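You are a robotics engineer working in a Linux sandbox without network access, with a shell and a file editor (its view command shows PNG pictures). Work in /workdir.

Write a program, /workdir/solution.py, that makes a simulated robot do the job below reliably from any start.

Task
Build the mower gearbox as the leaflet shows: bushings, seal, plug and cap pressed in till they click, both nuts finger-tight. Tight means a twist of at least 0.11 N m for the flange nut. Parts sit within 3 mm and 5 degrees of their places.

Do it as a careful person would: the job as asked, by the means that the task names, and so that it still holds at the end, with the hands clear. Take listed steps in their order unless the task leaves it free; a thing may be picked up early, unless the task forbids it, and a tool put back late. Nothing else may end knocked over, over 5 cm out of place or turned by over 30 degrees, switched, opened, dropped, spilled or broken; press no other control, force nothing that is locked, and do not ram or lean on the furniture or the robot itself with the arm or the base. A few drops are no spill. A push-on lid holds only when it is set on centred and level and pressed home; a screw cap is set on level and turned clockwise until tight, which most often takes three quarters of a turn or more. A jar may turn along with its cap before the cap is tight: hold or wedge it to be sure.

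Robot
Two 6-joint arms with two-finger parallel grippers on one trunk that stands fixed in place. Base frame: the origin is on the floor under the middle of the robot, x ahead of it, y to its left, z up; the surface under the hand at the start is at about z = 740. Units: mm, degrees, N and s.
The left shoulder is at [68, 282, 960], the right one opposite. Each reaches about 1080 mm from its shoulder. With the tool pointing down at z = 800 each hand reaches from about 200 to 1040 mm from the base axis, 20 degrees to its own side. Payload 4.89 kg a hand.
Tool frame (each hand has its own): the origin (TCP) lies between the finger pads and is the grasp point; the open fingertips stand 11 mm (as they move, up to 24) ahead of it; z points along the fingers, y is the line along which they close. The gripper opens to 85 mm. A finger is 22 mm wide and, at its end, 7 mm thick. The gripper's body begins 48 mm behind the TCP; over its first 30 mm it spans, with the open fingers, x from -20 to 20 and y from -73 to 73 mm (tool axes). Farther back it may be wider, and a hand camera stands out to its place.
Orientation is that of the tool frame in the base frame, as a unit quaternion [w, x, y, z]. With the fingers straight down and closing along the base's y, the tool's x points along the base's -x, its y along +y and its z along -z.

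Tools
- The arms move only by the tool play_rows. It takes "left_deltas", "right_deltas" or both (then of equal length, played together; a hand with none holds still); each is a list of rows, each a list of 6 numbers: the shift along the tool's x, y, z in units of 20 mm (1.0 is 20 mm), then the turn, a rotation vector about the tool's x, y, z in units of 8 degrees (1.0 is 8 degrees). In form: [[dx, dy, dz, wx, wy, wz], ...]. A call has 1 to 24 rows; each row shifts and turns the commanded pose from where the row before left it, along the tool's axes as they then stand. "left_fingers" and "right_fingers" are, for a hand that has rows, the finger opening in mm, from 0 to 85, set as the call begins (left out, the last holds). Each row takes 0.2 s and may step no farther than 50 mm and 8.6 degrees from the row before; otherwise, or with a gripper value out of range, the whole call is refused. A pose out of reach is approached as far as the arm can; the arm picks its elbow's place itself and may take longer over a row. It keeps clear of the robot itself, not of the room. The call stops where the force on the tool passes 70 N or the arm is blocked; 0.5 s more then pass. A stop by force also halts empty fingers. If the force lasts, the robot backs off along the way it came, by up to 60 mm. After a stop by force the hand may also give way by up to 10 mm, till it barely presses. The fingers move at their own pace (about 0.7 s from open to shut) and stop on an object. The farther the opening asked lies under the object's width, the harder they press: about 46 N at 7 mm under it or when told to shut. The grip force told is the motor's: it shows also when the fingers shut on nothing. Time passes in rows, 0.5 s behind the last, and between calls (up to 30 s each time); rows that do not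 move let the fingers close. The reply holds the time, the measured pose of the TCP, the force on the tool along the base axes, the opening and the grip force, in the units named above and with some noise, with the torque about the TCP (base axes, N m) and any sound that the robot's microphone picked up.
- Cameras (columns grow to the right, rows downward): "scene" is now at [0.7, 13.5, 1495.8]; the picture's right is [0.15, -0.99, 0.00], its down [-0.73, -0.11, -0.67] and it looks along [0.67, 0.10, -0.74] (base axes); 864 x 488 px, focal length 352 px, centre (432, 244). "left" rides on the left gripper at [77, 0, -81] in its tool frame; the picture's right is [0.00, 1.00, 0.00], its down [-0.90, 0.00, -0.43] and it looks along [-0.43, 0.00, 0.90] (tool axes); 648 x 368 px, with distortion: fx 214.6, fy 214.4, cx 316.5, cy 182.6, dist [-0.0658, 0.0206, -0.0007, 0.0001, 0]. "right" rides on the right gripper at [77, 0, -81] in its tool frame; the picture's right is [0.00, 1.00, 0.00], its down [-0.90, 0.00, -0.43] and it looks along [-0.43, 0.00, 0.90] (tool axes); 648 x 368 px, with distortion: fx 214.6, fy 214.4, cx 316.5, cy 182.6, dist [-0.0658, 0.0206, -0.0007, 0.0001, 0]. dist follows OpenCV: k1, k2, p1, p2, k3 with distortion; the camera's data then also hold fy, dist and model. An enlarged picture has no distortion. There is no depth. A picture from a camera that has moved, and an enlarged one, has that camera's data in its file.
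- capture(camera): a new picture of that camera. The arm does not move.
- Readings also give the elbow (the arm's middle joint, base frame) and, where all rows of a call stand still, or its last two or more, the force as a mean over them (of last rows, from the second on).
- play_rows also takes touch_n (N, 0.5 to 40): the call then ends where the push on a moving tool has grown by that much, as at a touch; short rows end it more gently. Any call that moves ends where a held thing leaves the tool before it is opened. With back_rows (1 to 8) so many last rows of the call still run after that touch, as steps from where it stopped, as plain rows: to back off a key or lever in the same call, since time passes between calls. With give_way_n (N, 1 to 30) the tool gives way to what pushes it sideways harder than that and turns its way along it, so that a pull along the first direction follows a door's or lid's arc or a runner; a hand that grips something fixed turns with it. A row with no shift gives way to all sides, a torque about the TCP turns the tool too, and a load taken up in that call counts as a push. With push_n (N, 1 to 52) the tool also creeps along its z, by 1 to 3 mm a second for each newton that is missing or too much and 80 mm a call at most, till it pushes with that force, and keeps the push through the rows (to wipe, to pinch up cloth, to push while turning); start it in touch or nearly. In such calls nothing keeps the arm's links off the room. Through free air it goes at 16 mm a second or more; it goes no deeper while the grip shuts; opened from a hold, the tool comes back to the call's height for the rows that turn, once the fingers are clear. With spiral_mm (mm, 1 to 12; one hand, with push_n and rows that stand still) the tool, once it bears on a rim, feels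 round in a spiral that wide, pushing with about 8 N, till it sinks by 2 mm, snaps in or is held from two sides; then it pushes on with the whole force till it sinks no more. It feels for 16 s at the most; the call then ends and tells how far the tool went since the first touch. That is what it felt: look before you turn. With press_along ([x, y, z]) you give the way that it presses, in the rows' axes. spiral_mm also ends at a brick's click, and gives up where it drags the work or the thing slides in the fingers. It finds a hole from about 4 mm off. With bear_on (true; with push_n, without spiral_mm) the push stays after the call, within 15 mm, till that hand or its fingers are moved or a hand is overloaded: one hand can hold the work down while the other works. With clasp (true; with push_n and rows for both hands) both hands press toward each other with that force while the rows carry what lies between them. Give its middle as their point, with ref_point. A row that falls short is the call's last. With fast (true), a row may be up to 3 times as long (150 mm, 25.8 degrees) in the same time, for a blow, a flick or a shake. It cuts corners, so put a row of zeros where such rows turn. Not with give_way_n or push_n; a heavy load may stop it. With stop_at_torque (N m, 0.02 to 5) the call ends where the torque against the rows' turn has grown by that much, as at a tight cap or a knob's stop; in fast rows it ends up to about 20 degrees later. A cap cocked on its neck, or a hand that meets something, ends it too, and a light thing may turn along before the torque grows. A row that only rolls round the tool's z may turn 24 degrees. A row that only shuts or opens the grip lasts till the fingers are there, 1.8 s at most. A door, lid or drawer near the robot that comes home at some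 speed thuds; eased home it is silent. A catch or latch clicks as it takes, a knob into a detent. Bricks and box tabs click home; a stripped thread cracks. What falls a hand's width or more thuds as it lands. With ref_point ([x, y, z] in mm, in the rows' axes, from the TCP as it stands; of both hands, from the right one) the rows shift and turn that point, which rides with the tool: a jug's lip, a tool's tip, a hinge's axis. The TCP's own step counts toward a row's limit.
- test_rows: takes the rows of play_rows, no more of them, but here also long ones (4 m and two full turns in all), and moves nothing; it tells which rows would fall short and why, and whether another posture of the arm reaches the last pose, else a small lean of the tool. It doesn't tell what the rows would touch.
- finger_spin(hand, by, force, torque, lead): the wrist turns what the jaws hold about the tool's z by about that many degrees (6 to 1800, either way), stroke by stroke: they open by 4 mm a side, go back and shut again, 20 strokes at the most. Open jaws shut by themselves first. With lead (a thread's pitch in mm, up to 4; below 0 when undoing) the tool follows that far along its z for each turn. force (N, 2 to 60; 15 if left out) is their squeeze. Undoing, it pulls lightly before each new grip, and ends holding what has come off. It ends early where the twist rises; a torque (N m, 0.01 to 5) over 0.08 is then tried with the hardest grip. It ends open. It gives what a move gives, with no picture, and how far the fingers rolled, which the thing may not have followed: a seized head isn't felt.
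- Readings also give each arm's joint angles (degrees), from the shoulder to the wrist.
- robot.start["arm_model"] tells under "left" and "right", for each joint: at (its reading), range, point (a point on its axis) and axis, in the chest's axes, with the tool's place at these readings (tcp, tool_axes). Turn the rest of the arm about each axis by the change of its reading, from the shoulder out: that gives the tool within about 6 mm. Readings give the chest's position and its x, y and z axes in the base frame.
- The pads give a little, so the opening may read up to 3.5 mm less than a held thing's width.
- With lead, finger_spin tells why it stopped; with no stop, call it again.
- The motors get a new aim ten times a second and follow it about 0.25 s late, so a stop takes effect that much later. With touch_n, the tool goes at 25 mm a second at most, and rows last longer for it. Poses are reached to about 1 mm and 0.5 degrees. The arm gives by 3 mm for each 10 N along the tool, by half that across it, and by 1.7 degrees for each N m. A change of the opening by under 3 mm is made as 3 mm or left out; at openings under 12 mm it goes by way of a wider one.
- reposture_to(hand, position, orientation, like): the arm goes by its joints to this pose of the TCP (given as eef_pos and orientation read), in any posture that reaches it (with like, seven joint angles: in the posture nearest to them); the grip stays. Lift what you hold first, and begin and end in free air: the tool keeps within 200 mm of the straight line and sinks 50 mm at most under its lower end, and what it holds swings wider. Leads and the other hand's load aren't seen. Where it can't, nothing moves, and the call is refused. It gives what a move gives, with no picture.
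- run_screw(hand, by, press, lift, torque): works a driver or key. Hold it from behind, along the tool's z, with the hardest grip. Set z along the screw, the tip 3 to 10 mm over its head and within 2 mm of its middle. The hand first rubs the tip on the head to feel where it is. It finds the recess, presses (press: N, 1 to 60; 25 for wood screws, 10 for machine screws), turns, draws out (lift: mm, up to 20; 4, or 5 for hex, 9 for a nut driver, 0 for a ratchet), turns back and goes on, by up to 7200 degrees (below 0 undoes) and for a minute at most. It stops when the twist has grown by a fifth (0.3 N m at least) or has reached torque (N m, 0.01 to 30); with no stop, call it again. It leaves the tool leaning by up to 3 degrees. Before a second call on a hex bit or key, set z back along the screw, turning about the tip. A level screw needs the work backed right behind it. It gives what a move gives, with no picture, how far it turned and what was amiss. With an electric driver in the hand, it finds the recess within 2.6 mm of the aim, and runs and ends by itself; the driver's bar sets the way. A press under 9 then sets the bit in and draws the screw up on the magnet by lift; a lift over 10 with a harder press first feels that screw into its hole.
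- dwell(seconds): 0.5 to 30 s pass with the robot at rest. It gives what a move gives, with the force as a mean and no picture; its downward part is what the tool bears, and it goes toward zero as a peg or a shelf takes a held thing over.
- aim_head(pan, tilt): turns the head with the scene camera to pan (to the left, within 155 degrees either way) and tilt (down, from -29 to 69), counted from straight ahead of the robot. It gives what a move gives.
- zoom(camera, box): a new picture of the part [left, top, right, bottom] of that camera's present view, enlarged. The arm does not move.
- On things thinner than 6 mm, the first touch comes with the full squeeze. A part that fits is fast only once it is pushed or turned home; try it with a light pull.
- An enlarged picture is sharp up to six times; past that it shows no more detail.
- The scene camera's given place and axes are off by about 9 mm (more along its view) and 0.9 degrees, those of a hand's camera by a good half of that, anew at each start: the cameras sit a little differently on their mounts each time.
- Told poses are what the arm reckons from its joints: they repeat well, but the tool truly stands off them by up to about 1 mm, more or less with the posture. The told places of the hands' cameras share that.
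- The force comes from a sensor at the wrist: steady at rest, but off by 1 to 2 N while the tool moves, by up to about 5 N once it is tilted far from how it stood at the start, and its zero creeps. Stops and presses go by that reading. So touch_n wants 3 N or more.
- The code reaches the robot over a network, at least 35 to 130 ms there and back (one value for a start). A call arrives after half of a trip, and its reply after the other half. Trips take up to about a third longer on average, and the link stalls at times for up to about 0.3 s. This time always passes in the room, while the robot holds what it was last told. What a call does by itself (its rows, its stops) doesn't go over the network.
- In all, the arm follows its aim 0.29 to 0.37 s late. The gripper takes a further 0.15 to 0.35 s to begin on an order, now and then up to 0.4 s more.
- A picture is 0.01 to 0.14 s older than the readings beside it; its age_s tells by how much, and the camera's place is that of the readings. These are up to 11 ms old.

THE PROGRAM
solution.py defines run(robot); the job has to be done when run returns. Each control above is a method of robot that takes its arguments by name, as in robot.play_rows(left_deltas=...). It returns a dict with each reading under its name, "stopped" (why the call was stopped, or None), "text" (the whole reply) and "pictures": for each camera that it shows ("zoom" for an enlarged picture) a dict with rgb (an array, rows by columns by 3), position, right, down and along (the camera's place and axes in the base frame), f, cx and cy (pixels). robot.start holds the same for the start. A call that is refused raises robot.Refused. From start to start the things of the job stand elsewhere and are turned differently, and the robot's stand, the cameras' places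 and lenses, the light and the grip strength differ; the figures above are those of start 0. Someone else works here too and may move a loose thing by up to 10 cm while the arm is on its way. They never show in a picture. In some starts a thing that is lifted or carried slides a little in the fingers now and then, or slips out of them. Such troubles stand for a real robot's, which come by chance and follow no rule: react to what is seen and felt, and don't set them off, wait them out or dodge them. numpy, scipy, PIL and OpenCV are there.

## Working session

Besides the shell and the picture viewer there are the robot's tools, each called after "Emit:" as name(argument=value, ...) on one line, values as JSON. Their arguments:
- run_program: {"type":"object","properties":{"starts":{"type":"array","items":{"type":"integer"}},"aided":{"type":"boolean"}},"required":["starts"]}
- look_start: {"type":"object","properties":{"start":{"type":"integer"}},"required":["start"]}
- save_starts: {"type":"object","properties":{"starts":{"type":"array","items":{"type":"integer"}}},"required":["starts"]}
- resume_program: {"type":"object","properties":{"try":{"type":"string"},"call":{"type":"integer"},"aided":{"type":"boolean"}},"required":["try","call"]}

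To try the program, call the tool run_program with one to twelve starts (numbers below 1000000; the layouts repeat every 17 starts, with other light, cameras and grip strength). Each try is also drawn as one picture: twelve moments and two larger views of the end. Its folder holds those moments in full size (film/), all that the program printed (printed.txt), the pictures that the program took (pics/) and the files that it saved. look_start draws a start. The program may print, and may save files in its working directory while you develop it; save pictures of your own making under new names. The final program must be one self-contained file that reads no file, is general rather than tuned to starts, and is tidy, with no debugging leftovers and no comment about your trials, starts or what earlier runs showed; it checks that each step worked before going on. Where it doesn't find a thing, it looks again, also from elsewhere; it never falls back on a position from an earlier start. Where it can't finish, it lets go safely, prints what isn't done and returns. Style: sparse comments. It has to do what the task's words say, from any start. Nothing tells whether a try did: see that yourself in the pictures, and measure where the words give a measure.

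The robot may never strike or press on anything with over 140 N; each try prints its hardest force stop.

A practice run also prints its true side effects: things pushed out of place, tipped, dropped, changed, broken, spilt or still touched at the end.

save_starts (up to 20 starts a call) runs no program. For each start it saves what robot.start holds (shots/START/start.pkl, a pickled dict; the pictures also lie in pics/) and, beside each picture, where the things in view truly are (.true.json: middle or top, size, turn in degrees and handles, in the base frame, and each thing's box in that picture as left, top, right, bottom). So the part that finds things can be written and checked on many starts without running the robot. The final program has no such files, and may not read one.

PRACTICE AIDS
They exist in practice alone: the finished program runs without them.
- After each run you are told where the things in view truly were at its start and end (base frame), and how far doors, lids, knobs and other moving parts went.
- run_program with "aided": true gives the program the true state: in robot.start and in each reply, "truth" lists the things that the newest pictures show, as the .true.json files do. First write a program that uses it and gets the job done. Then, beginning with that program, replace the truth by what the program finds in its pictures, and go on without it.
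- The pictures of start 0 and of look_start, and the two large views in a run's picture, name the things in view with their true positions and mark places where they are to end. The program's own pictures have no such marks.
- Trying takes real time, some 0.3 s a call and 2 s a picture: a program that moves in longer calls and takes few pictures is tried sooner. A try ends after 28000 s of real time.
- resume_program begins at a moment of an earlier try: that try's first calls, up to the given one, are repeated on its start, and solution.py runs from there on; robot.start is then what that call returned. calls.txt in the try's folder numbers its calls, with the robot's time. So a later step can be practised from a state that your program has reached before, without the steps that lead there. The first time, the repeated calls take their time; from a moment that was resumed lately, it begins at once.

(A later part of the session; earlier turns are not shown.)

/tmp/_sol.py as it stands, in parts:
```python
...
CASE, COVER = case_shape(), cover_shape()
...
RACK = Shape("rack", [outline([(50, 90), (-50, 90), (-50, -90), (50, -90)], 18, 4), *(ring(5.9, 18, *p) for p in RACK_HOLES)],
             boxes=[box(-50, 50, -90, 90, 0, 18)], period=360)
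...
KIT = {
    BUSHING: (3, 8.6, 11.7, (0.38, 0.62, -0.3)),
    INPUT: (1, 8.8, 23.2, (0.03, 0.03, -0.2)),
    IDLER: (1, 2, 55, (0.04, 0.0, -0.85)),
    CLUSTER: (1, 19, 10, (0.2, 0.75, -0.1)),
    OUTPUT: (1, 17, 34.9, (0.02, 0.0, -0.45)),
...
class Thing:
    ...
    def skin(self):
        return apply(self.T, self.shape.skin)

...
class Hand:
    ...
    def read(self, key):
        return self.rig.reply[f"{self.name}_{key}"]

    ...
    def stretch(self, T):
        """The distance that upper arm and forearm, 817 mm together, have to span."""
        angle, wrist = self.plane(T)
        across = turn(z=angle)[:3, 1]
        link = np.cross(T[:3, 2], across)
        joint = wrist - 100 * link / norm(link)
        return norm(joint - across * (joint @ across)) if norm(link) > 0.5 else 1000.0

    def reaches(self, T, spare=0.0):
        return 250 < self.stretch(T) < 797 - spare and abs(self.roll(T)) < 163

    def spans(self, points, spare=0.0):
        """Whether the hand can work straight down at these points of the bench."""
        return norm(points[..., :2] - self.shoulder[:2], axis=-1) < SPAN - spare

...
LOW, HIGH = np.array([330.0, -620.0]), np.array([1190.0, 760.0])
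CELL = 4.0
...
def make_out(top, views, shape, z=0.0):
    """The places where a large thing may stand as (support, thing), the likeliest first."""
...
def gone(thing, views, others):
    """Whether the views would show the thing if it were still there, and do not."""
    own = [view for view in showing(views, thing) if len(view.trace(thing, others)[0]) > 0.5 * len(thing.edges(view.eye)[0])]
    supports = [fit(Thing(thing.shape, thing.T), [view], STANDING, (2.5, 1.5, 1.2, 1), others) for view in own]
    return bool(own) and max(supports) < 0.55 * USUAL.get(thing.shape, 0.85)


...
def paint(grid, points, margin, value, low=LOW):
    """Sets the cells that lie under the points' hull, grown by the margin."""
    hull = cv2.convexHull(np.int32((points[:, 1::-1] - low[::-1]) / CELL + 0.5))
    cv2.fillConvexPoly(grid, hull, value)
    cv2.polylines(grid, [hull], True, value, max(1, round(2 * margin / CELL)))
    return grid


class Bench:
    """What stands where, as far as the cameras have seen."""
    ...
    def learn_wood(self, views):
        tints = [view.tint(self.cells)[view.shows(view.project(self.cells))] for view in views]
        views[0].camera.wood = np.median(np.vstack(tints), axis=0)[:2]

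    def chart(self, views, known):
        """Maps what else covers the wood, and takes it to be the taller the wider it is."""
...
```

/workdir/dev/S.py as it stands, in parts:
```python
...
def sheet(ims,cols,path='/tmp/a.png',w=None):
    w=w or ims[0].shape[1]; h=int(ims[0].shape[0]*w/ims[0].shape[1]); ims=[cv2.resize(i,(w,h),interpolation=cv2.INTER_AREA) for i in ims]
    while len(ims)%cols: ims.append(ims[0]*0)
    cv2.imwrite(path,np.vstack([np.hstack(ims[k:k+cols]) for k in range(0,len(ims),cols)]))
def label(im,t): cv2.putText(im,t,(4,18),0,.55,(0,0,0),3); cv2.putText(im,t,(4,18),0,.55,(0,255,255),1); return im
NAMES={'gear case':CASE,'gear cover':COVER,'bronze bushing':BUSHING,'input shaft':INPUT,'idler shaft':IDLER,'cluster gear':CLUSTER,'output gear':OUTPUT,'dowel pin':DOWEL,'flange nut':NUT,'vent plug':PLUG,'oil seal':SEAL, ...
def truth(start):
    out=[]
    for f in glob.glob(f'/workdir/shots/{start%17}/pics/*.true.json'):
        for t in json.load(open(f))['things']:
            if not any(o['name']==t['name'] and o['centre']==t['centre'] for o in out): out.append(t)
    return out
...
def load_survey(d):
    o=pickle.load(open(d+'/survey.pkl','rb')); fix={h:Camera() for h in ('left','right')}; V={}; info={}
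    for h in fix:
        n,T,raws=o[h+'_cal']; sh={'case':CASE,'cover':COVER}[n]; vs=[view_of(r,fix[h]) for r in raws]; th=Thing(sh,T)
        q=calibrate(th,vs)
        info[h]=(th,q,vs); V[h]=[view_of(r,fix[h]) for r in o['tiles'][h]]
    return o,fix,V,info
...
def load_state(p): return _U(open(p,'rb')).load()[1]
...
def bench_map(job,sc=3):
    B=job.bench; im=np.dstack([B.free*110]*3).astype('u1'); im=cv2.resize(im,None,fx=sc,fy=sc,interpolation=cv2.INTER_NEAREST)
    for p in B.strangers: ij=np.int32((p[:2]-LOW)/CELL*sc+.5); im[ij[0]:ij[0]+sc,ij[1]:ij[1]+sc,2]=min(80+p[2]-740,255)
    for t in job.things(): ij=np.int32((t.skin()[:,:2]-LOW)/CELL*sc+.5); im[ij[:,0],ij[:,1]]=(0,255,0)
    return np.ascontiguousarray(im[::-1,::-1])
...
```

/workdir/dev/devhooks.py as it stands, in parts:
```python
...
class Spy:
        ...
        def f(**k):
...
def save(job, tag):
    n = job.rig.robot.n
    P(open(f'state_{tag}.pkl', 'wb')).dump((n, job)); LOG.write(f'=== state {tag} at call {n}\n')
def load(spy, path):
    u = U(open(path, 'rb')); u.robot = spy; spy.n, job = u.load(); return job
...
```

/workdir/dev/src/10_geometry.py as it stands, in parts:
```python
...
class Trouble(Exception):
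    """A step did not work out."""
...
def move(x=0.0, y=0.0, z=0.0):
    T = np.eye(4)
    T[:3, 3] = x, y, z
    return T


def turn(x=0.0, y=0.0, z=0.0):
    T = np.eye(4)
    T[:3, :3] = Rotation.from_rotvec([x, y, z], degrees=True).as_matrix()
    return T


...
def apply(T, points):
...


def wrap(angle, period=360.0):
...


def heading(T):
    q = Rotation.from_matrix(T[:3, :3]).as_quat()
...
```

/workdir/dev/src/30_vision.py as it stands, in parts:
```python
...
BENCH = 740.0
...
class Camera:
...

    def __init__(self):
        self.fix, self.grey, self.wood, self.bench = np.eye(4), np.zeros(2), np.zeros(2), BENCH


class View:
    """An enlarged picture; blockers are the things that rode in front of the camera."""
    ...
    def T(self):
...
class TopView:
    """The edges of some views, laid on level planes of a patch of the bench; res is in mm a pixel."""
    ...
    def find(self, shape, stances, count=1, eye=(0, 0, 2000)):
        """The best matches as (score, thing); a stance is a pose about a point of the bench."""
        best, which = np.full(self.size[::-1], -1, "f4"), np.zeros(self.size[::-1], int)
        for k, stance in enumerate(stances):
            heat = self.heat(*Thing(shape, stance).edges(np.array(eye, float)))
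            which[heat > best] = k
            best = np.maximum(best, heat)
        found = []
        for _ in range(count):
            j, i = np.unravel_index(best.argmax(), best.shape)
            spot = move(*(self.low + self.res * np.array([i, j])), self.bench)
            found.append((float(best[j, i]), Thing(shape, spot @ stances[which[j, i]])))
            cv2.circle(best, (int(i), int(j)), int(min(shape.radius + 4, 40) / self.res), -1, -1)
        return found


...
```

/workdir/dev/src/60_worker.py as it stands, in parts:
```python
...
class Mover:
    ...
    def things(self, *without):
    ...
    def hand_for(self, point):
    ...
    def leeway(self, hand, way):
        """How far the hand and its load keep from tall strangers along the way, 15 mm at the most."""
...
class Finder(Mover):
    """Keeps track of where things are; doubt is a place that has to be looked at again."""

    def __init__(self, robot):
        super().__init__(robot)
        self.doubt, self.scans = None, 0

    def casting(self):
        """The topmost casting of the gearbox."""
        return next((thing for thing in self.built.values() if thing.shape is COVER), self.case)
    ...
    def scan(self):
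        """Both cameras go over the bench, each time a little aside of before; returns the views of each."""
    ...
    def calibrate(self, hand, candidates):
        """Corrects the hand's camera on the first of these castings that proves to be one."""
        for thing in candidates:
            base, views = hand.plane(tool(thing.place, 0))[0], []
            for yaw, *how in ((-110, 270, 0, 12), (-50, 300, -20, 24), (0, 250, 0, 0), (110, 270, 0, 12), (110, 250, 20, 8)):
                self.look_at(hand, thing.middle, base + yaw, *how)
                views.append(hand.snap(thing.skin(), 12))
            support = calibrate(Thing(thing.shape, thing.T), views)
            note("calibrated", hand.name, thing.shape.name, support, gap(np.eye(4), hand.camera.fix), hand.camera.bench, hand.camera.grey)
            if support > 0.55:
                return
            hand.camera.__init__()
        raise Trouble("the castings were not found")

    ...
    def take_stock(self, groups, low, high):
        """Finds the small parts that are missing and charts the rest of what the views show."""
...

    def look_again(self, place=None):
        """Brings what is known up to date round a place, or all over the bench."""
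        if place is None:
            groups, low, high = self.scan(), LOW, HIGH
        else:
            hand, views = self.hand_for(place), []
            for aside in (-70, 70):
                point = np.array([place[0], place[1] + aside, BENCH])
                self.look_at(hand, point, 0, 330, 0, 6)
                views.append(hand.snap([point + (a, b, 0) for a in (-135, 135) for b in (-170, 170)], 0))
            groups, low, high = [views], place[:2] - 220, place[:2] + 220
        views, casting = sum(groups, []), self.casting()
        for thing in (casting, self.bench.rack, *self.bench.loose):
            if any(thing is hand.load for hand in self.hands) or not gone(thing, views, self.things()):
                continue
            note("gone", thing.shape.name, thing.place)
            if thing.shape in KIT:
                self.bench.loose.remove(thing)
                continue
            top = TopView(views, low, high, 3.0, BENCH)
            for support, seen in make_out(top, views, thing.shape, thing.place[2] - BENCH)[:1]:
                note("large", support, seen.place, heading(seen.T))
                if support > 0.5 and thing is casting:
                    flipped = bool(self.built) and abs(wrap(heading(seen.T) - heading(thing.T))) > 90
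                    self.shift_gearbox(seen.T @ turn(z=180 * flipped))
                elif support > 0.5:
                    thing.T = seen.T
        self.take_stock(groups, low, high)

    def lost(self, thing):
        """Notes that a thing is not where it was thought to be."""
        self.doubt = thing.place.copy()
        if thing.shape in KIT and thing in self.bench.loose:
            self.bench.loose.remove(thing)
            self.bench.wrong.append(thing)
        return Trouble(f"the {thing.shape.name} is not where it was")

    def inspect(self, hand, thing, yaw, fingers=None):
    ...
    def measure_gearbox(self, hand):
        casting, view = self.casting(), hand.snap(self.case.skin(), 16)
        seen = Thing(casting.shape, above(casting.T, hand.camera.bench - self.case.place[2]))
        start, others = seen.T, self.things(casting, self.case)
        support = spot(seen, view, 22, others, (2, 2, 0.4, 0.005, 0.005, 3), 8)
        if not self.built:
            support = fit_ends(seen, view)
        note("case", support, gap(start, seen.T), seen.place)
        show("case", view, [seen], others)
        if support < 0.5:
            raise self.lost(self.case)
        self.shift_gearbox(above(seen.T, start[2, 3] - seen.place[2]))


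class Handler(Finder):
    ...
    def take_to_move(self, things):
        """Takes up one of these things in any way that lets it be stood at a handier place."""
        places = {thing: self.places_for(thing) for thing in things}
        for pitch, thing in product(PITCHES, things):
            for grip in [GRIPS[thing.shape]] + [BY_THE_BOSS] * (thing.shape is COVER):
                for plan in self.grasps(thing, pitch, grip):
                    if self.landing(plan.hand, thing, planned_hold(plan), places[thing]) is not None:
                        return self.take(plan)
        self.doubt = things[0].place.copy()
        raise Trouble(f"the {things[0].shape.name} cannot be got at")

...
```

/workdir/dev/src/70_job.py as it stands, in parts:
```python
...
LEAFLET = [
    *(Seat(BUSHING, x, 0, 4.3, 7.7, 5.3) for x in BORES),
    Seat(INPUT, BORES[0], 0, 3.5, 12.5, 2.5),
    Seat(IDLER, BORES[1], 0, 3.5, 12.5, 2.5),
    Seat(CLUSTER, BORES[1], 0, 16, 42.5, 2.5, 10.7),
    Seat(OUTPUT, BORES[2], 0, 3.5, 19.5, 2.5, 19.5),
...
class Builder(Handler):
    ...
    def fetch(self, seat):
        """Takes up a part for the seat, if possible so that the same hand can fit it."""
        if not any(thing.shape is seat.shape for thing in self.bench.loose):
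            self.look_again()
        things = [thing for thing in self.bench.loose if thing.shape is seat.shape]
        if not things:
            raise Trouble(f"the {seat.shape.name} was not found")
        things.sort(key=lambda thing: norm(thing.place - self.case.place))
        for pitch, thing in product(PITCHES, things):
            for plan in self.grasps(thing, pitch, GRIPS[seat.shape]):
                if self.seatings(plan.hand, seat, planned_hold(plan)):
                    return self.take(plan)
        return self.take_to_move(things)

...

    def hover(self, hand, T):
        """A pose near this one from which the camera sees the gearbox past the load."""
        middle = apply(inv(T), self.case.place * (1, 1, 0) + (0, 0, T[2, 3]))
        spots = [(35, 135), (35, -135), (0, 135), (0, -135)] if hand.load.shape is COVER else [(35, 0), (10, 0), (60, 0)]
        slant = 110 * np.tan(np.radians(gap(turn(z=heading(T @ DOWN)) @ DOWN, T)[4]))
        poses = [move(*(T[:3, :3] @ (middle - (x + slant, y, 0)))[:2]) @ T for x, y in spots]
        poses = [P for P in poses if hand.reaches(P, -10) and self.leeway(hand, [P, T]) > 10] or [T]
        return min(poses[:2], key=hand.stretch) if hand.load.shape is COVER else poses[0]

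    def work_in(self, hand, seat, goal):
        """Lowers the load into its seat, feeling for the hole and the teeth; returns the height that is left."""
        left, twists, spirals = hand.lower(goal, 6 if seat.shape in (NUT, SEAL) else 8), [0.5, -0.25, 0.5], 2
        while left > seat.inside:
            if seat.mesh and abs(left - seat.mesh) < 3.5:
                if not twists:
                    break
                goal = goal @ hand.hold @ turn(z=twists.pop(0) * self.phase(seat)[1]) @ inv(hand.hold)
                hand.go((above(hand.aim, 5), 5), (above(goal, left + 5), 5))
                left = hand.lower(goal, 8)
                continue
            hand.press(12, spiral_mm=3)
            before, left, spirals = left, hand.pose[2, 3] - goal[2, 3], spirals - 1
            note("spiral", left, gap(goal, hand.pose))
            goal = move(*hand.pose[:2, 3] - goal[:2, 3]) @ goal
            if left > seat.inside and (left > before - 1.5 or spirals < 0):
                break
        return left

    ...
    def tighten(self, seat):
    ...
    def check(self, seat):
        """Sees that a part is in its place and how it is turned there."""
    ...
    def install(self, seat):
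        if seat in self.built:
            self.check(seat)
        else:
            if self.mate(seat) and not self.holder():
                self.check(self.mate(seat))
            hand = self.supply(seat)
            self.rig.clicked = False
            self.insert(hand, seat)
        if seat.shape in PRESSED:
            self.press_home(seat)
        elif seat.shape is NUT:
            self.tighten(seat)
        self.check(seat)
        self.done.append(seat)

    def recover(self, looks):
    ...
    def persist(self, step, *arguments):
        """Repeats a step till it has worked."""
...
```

```bash
cd /workdir/dev && python3 - <<'E'
def sub(p,*pairs):
    s=open(p).read()
    for a,b in pairs:
        assert s.count(a)==1,(p,a,s.count(a)); s=s.replace(a,b)
    open(p,'w').write(s)
open('sub.py','w').write('''def sub(p,*pairs):
    p='/workdir/dev/src/'+p if '/' not in p else p
    s=open(p).read()
    for a,b in pairs:
        assert s.count(a)==1,(p,a,s.count(a)); s=s.replace(a,b)
    open(p,'w').write(s)
def between(p,a,b,new):
    p='/workdir/dev/src/'+p if '/' not in p else p
    s=open(p).read(); assert s.count(a)==1,(p,a,s.count(a)); i=s.index(a); j=s.index(b,i+1) if b else len(s)
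    open(p,'w').write(s[:i]+new+s[j:])
''')
exec(open('sub.py').read())
sub('30_vision.py',('''    def __init__(self):
        self.fix,''','''    def __init__(self):
        self.reset()

    def reset(self):
        self.fix,'''),
('''        best, which = np.full''','''        self.levels.clear()
        best, which = np.full'''))
sub('60_worker.py',("hand.camera.__init__()","hand.camera.reset()"),
("doubt is a place that has to be looked at again","doubt is a thing whose place has to be looked at again"),
('''    def look_again(self, place=None):
        """Brings what is known up to date round a place, or all over the bench."""
        if place is None:
            groups, low, high = self.scan(), LOW, HIGH
        else:
            hand, views = self.hand_for(place), []
''','''    def look_again(self, everywhere):
        """Brings what is known up to date round the doubted thing, or all over the bench."""
        if everywhere:
            groups, low, high = self.scan(), LOW, HIGH
        else:
            place, views = self.doubt.place, []
            hand = max(self.hands, key=lambda h: (h.spans(place, -60), not h.load, -norm(place - h.shoulder)))
'''),
('''        views, casting = sum(groups, []), self.casting()
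        for thing in (casting, self.bench.rack, *self.bench.loose):
            if any(thing is hand.load for hand in self.hands) or not gone(thing, views, self.things()):
                continue
''','''        views, casting, doubted, self.doubt = sum(groups, []), self.casting(), self.doubt, None
        for thing in (casting, self.bench.rack, *self.bench.loose):
            if any(thing is hand.load for hand in self.hands):
                continue
            if not (thing is doubted and thing.shape not in KIT or gone(thing, views, self.things())):
                continue
'''),
('''        self.doubt = thing.place.copy()
        if thing.shape in KIT''','''        self.doubt = thing
        if thing.shape in KIT'''),
("raise self.lost(self.case)","raise self.lost(casting)"),
('''            self.doubt = thing.place.copy()
            raise Trouble(f"something''','''            self.doubt = thing
            raise Trouble(f"something'''),
("self.doubt = things[0].place.copy()","self.doubt = things[0]"))
between('70_job.py','    def hover(self','    def work_in','''    def hover(self, hand, T):
        """A pose at the height of this one from which the camera sees the gearbox past the load."""
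        eye, middle, poses = (T @ hand.mount)[:3, 3], apply(self.case.T, (0, 0, 24)), []
        sideways = sorted((135, -135), key=lambda y: -hand.side * y * T[1, 1] - y * T[0, 1])
        for slant, aside in product((12, 18, 5), sideways if hand.load.shape is COVER else [0]):
            ray = (T @ turn(y=-slant))[:3, 2]
            seen = eye + ray * (middle[2] - eye[2]) / ray[2] + aside * T[:3, 1]
            poses.append(move(*(middle - seen)[:2]) @ T)
        return next((P for P in poses if hand.reaches(P, -10) and self.leeway(hand, [T, P]) > 10), T)

''')
sub('70_job.py',
("sideways = sorted((135, -135), key=lambda y: -hand.side * y * T[1, 1] - y * T[0, 1])","sideways = sorted((135, -135), key=lambda y: hand.stretch(T @ move(y=-y)))"),
("            self.look_again()\n","            self.look_again(True)\n"),
('''            self.doubt = thing.place
        if self.doubt is None:
            return looks
        place, self.doubt = self.doubt, None
        self.look_again(None if looks % 2 else place)
''','''            self.doubt = thing
        if self.doubt is None:
            return looks
        self.look_again(looks % 2 == 1)
'''),
('''            self.tighten(seat)
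        self.check(seat)
''','''            self.tighten(seat)
        else:
            self.check(seat)
'''))
E
cat > tail_run.py <<'E'
RESUME, LAST = None, 99
_Builder = Builder
def run(robot):
    import resource
    spy = Spy(robot); first = -1
    if RESUME: job = load(spy, RESUME[0]); first = RESUME[1]
    else: job = Builder(spy); job.persist(job.explore)
    try:
        if first < 0: save(job, -1); job.persist(job.bring_case)
        for k, seat in enumerate(LEAFLET):
            if k < first: continue
            save(job, k); note('mem', resource.getrusage(0).ru_maxrss // 1024, 'cpu', time.process_time())
            if k == LAST: return
            job.persist(job.install, seat)
        print('The gearbox is built.')
    except Trouble as t: print('Stopped', len(job.done), t)
    except Exception: print(traceback.format_exc()); note(traceback.format_exc()); return
    try: job.persist(job.withdraw)
    except Trouble as t: print('not clear', t)
    print('troubles:', [l.strip()[8:70] for l in open('log.txt') if 'TROUBLE' in l][:10])
E
free -m; cat > /tmp/t5.py <<'E'
exec(open('/workdir/dev/S.py').read())
import resource
ims=[]
class J(Builder):
    def __init__(s,job): s.__dict__.update(job.__dict__); s.bench=Bench(); s.case=None; s.built={}; s.doubt=None; s.done=[]
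base=load_state('runs/013_start7/state_0.pkl')
def note(*a): pass
for d in sorted(glob.glob('runs/009_*')):
    s=int(d.split('start')[1]); o,fix,V,info=load_survey(d); tr=truth(s); t0=time.time(); job=J(base); B=job.bench
    groups=list(V.values()); views=sum(groups,[]); keep={h:(fix[h].fix.copy(),fix[h].grey.copy(),fix[h].bench) for h in fix}
    def large():
        top=TopView(views,LOW,HIGH,3.,BENCH); f=[make_out(top,views,sh) for sh in (CASE,COVER,RACK)]
        job.case,B.loose,B.rack=f[0][0][1],[f[1][0][1]],f[2][0][1]
        for g in groups: B.learn_wood(g)
        for x,n in zip(f,('gear case','gear cover',None)):
            t=[u for u in tr if u['name']==n]; p=x[0][1]
            print('   ',p.shape.name,'%.2f|%.2f'%(x[0][0],max([q for q,u in x if norm(u.place-p.place)>30] or [0])),(p.place[:2]-t[0]['centre'][:2]).round(0) if t else '', round(wrap(heading(p.T)-t[0]['yaw'])) if t else round(heading(p.T)),end=';')
        print()
    for h in fix: fix[h].reset()
    large(); B.chart(views,job.things()); ims.append(label(bench_map(job,2),str(s)))
    for h in fix: fix[h].fix,fix[h].grey,fix[h].bench=keep[h]
    large(); job.take_stock(groups,LOW,HIGH); paint(B.sure,np.vstack([t.skin() for t in job.things()]),60,1)
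    def ok(t): return any(NAMES[x['name']] is t.shape and norm(np.array(x['centre'][:2])-t.place[:2])<4 for x in tr)
    print('start',s,len(B.loose),'unconfirmed',[(t.shape.name,t.place[:2].round().tolist()) for t in B.loose if not ok(t)],'%.1f s'%(time.time()-t0),keep['left'][1],fix['left'].wood,resource.getrusage(0).ru_maxrss//1024,len(B.strangers))
    ims.append(label(bench_map(job,2),str(s))); pickle.dump((job.case.T,[(t.shape.name,t.T) for t in B.loose],B.rack.T,B.covered,B.wood,B.sure,B.strangers),open(f'/tmp/bench{s}.pkl','wb'))
    del o,V,info,views,groups
sheet(ims,4,w=480)
E
python3 - <<'E'
exec(open('/workdir/dev/sub.py').read())
between('/workdir/dev/S.py','def bench_map','def pic','''def bench_map(job,sc=3):
    B=job.bench; im=np.dstack([B.wood*90+B.sure*25,B.wood*90+B.sure*25,B.wood*90+B.covered*40]).astype('u1')
    for p in B.strangers: ij=np.int32((p[:2]-LOW)/CELL+.5); im[ij[0],ij[1]]=(0,(p[2]>830)*160,min(120+p[2]-740,255))
    im=cv2.resize(im,None,fx=sc,fy=sc,interpolation=cv2.INTER_NEAREST)
    for t in job.things(): ij=np.clip(np.int32((t.skin()[:,:2]-LOW)/CELL*sc+.5),0,np.array(im.shape[:2])-1); im[ij[:,0],ij[:,1]]=(0,255,0)
    return np.ascontiguousarray(im[::-1,::-1])
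''')
E
cd /workdir && time python3 /tmp/t5.py
```

```text
               total        used        free      shared  buff/cache   available
Mem:            3984         340        3622          13         242        3644
Swap:              0           0           0
    case 0.97|0.38 [1. 0.] 0;    cover 0.91|0.42 [4. 1.] -1;    rack 0.71|0.31  0;
    case 0.97|0.38 [2. 0.] 0;    cover 0.91|0.42 [ 2. -0.] 0;    rack 0.71|0.44  0;
start 0 16 unconfirmed [('push cap', [464.0, 302.0])] 10.5 s [0.11 0.07] [0.21 0.32] 337 18662
    case 0.95|0.27 [-2.  1.] 1;    cover 0.89|0.36 [-1. -3.] 1;    rack 0.89|0.32  0;
    case 0.95|0.34 [-1.  2.] 0;    cover 0.89|0.51 [-0.  0.] 0;    rack 0.89|0.32  0;
start 1 16 unconfirmed [('push cap', [577.0, 312.0])] 11.6 s [0.1  0.04] [0.2  0.33] 340 15050
    case 0.91|0.38 [2. 3.] 0;    cover 0.95|0.42 [1. 3.] 0;    rack 0.92|0.23  1;
    case 0.91|0.38 [-1.  0.] 0;    cover 0.95|0.22 [-1.  0.] 0;    rack 0.93|0.22  0;
start 10 16 unconfirmed [('push cap', [819.0, 138.0]), ('input shaft', [757.0, 452.0])] 10.5 s [0.13 0.06] [0.17 0.32] 344 8633
    case 0.92|0.19 [ 2. -5.] -1;    cover 0.87|0.22 [ 3. -4.] -1;    rack 0.93|0.43  0;
    case 0.92|0.29 [ 0. -0.] 0;    cover 0.87|0.24 [ 1. -0.] 0;    rack 0.93|0.24  0;
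start 12 16 unconfirmed [('push cap', [790.0, 152.0])] 11.8 s [0.06 0.05] [0.22 0.35] 347 7319
    case 0.91|0.37 [-6.  1.] 1;    cover 0.91|0.33 [-6.  0.] 0;    rack 0.88|0.41  0;
    case 0.91|0.37 [-1.  1.] 0;    cover 0.91|0.33 [-0.  1.] 0;    rack 0.88|0.40  0;
start 2 16 unconfirmed [('push cap', [740.0, 258.0])] 11.6 s [ 0.05 -0.  ] [0.2  0.32] 349 13745
    case 0.93|0.37 [4. 0.] 0;    cover 0.87|0.53 [ 1. -1.] 0;    rack 0.88|0.42  0;
    case 0.93|0.39 [-1. -0.] 0;    cover 0.87|0.29 [-1. -0.] -1;    rack 0.88|0.42  0;
start 3 16 unconfirmed [('push cap', [757.0, 542.0])] 13.6 s [0.09 0.03] [0.22 0.34] 354 14022
    case 0.91|0.38 [-8. -3.] 0;    cover 0.86|0.32 [-8. -2.] 0;    rack 0.88|0.37  0;
    case 0.91|0.41 [0. 1.] 0;    cover 0.86|0.31 [1. 2.] 0;    rack 0.88|0.31  0;
start 4 16 unconfirmed [('push cap', [839.0, -179.0])] 12.0 s [0.08 0.04] [0.23 0.34] 354 20336
    case 0.96|0.21 [ 0. -5.] 0;    cover 0.86|0.30 [-2. -7.] 0;    rack 0.93|0.27  0;
    case 0.96|0.20 [ 0. -1.] 0;    cover 0.86|0.31 [-0. -1.] 0;    rack 0.93|0.34  0;
start 8 16 unconfirmed [('vent plug', [857.0, 139.0])] 10.8 s [0.08 0.07] [0.18 0.31] 355 9958
real	1m41.579s
user	1m56.225s
sys	0m4.403s
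```

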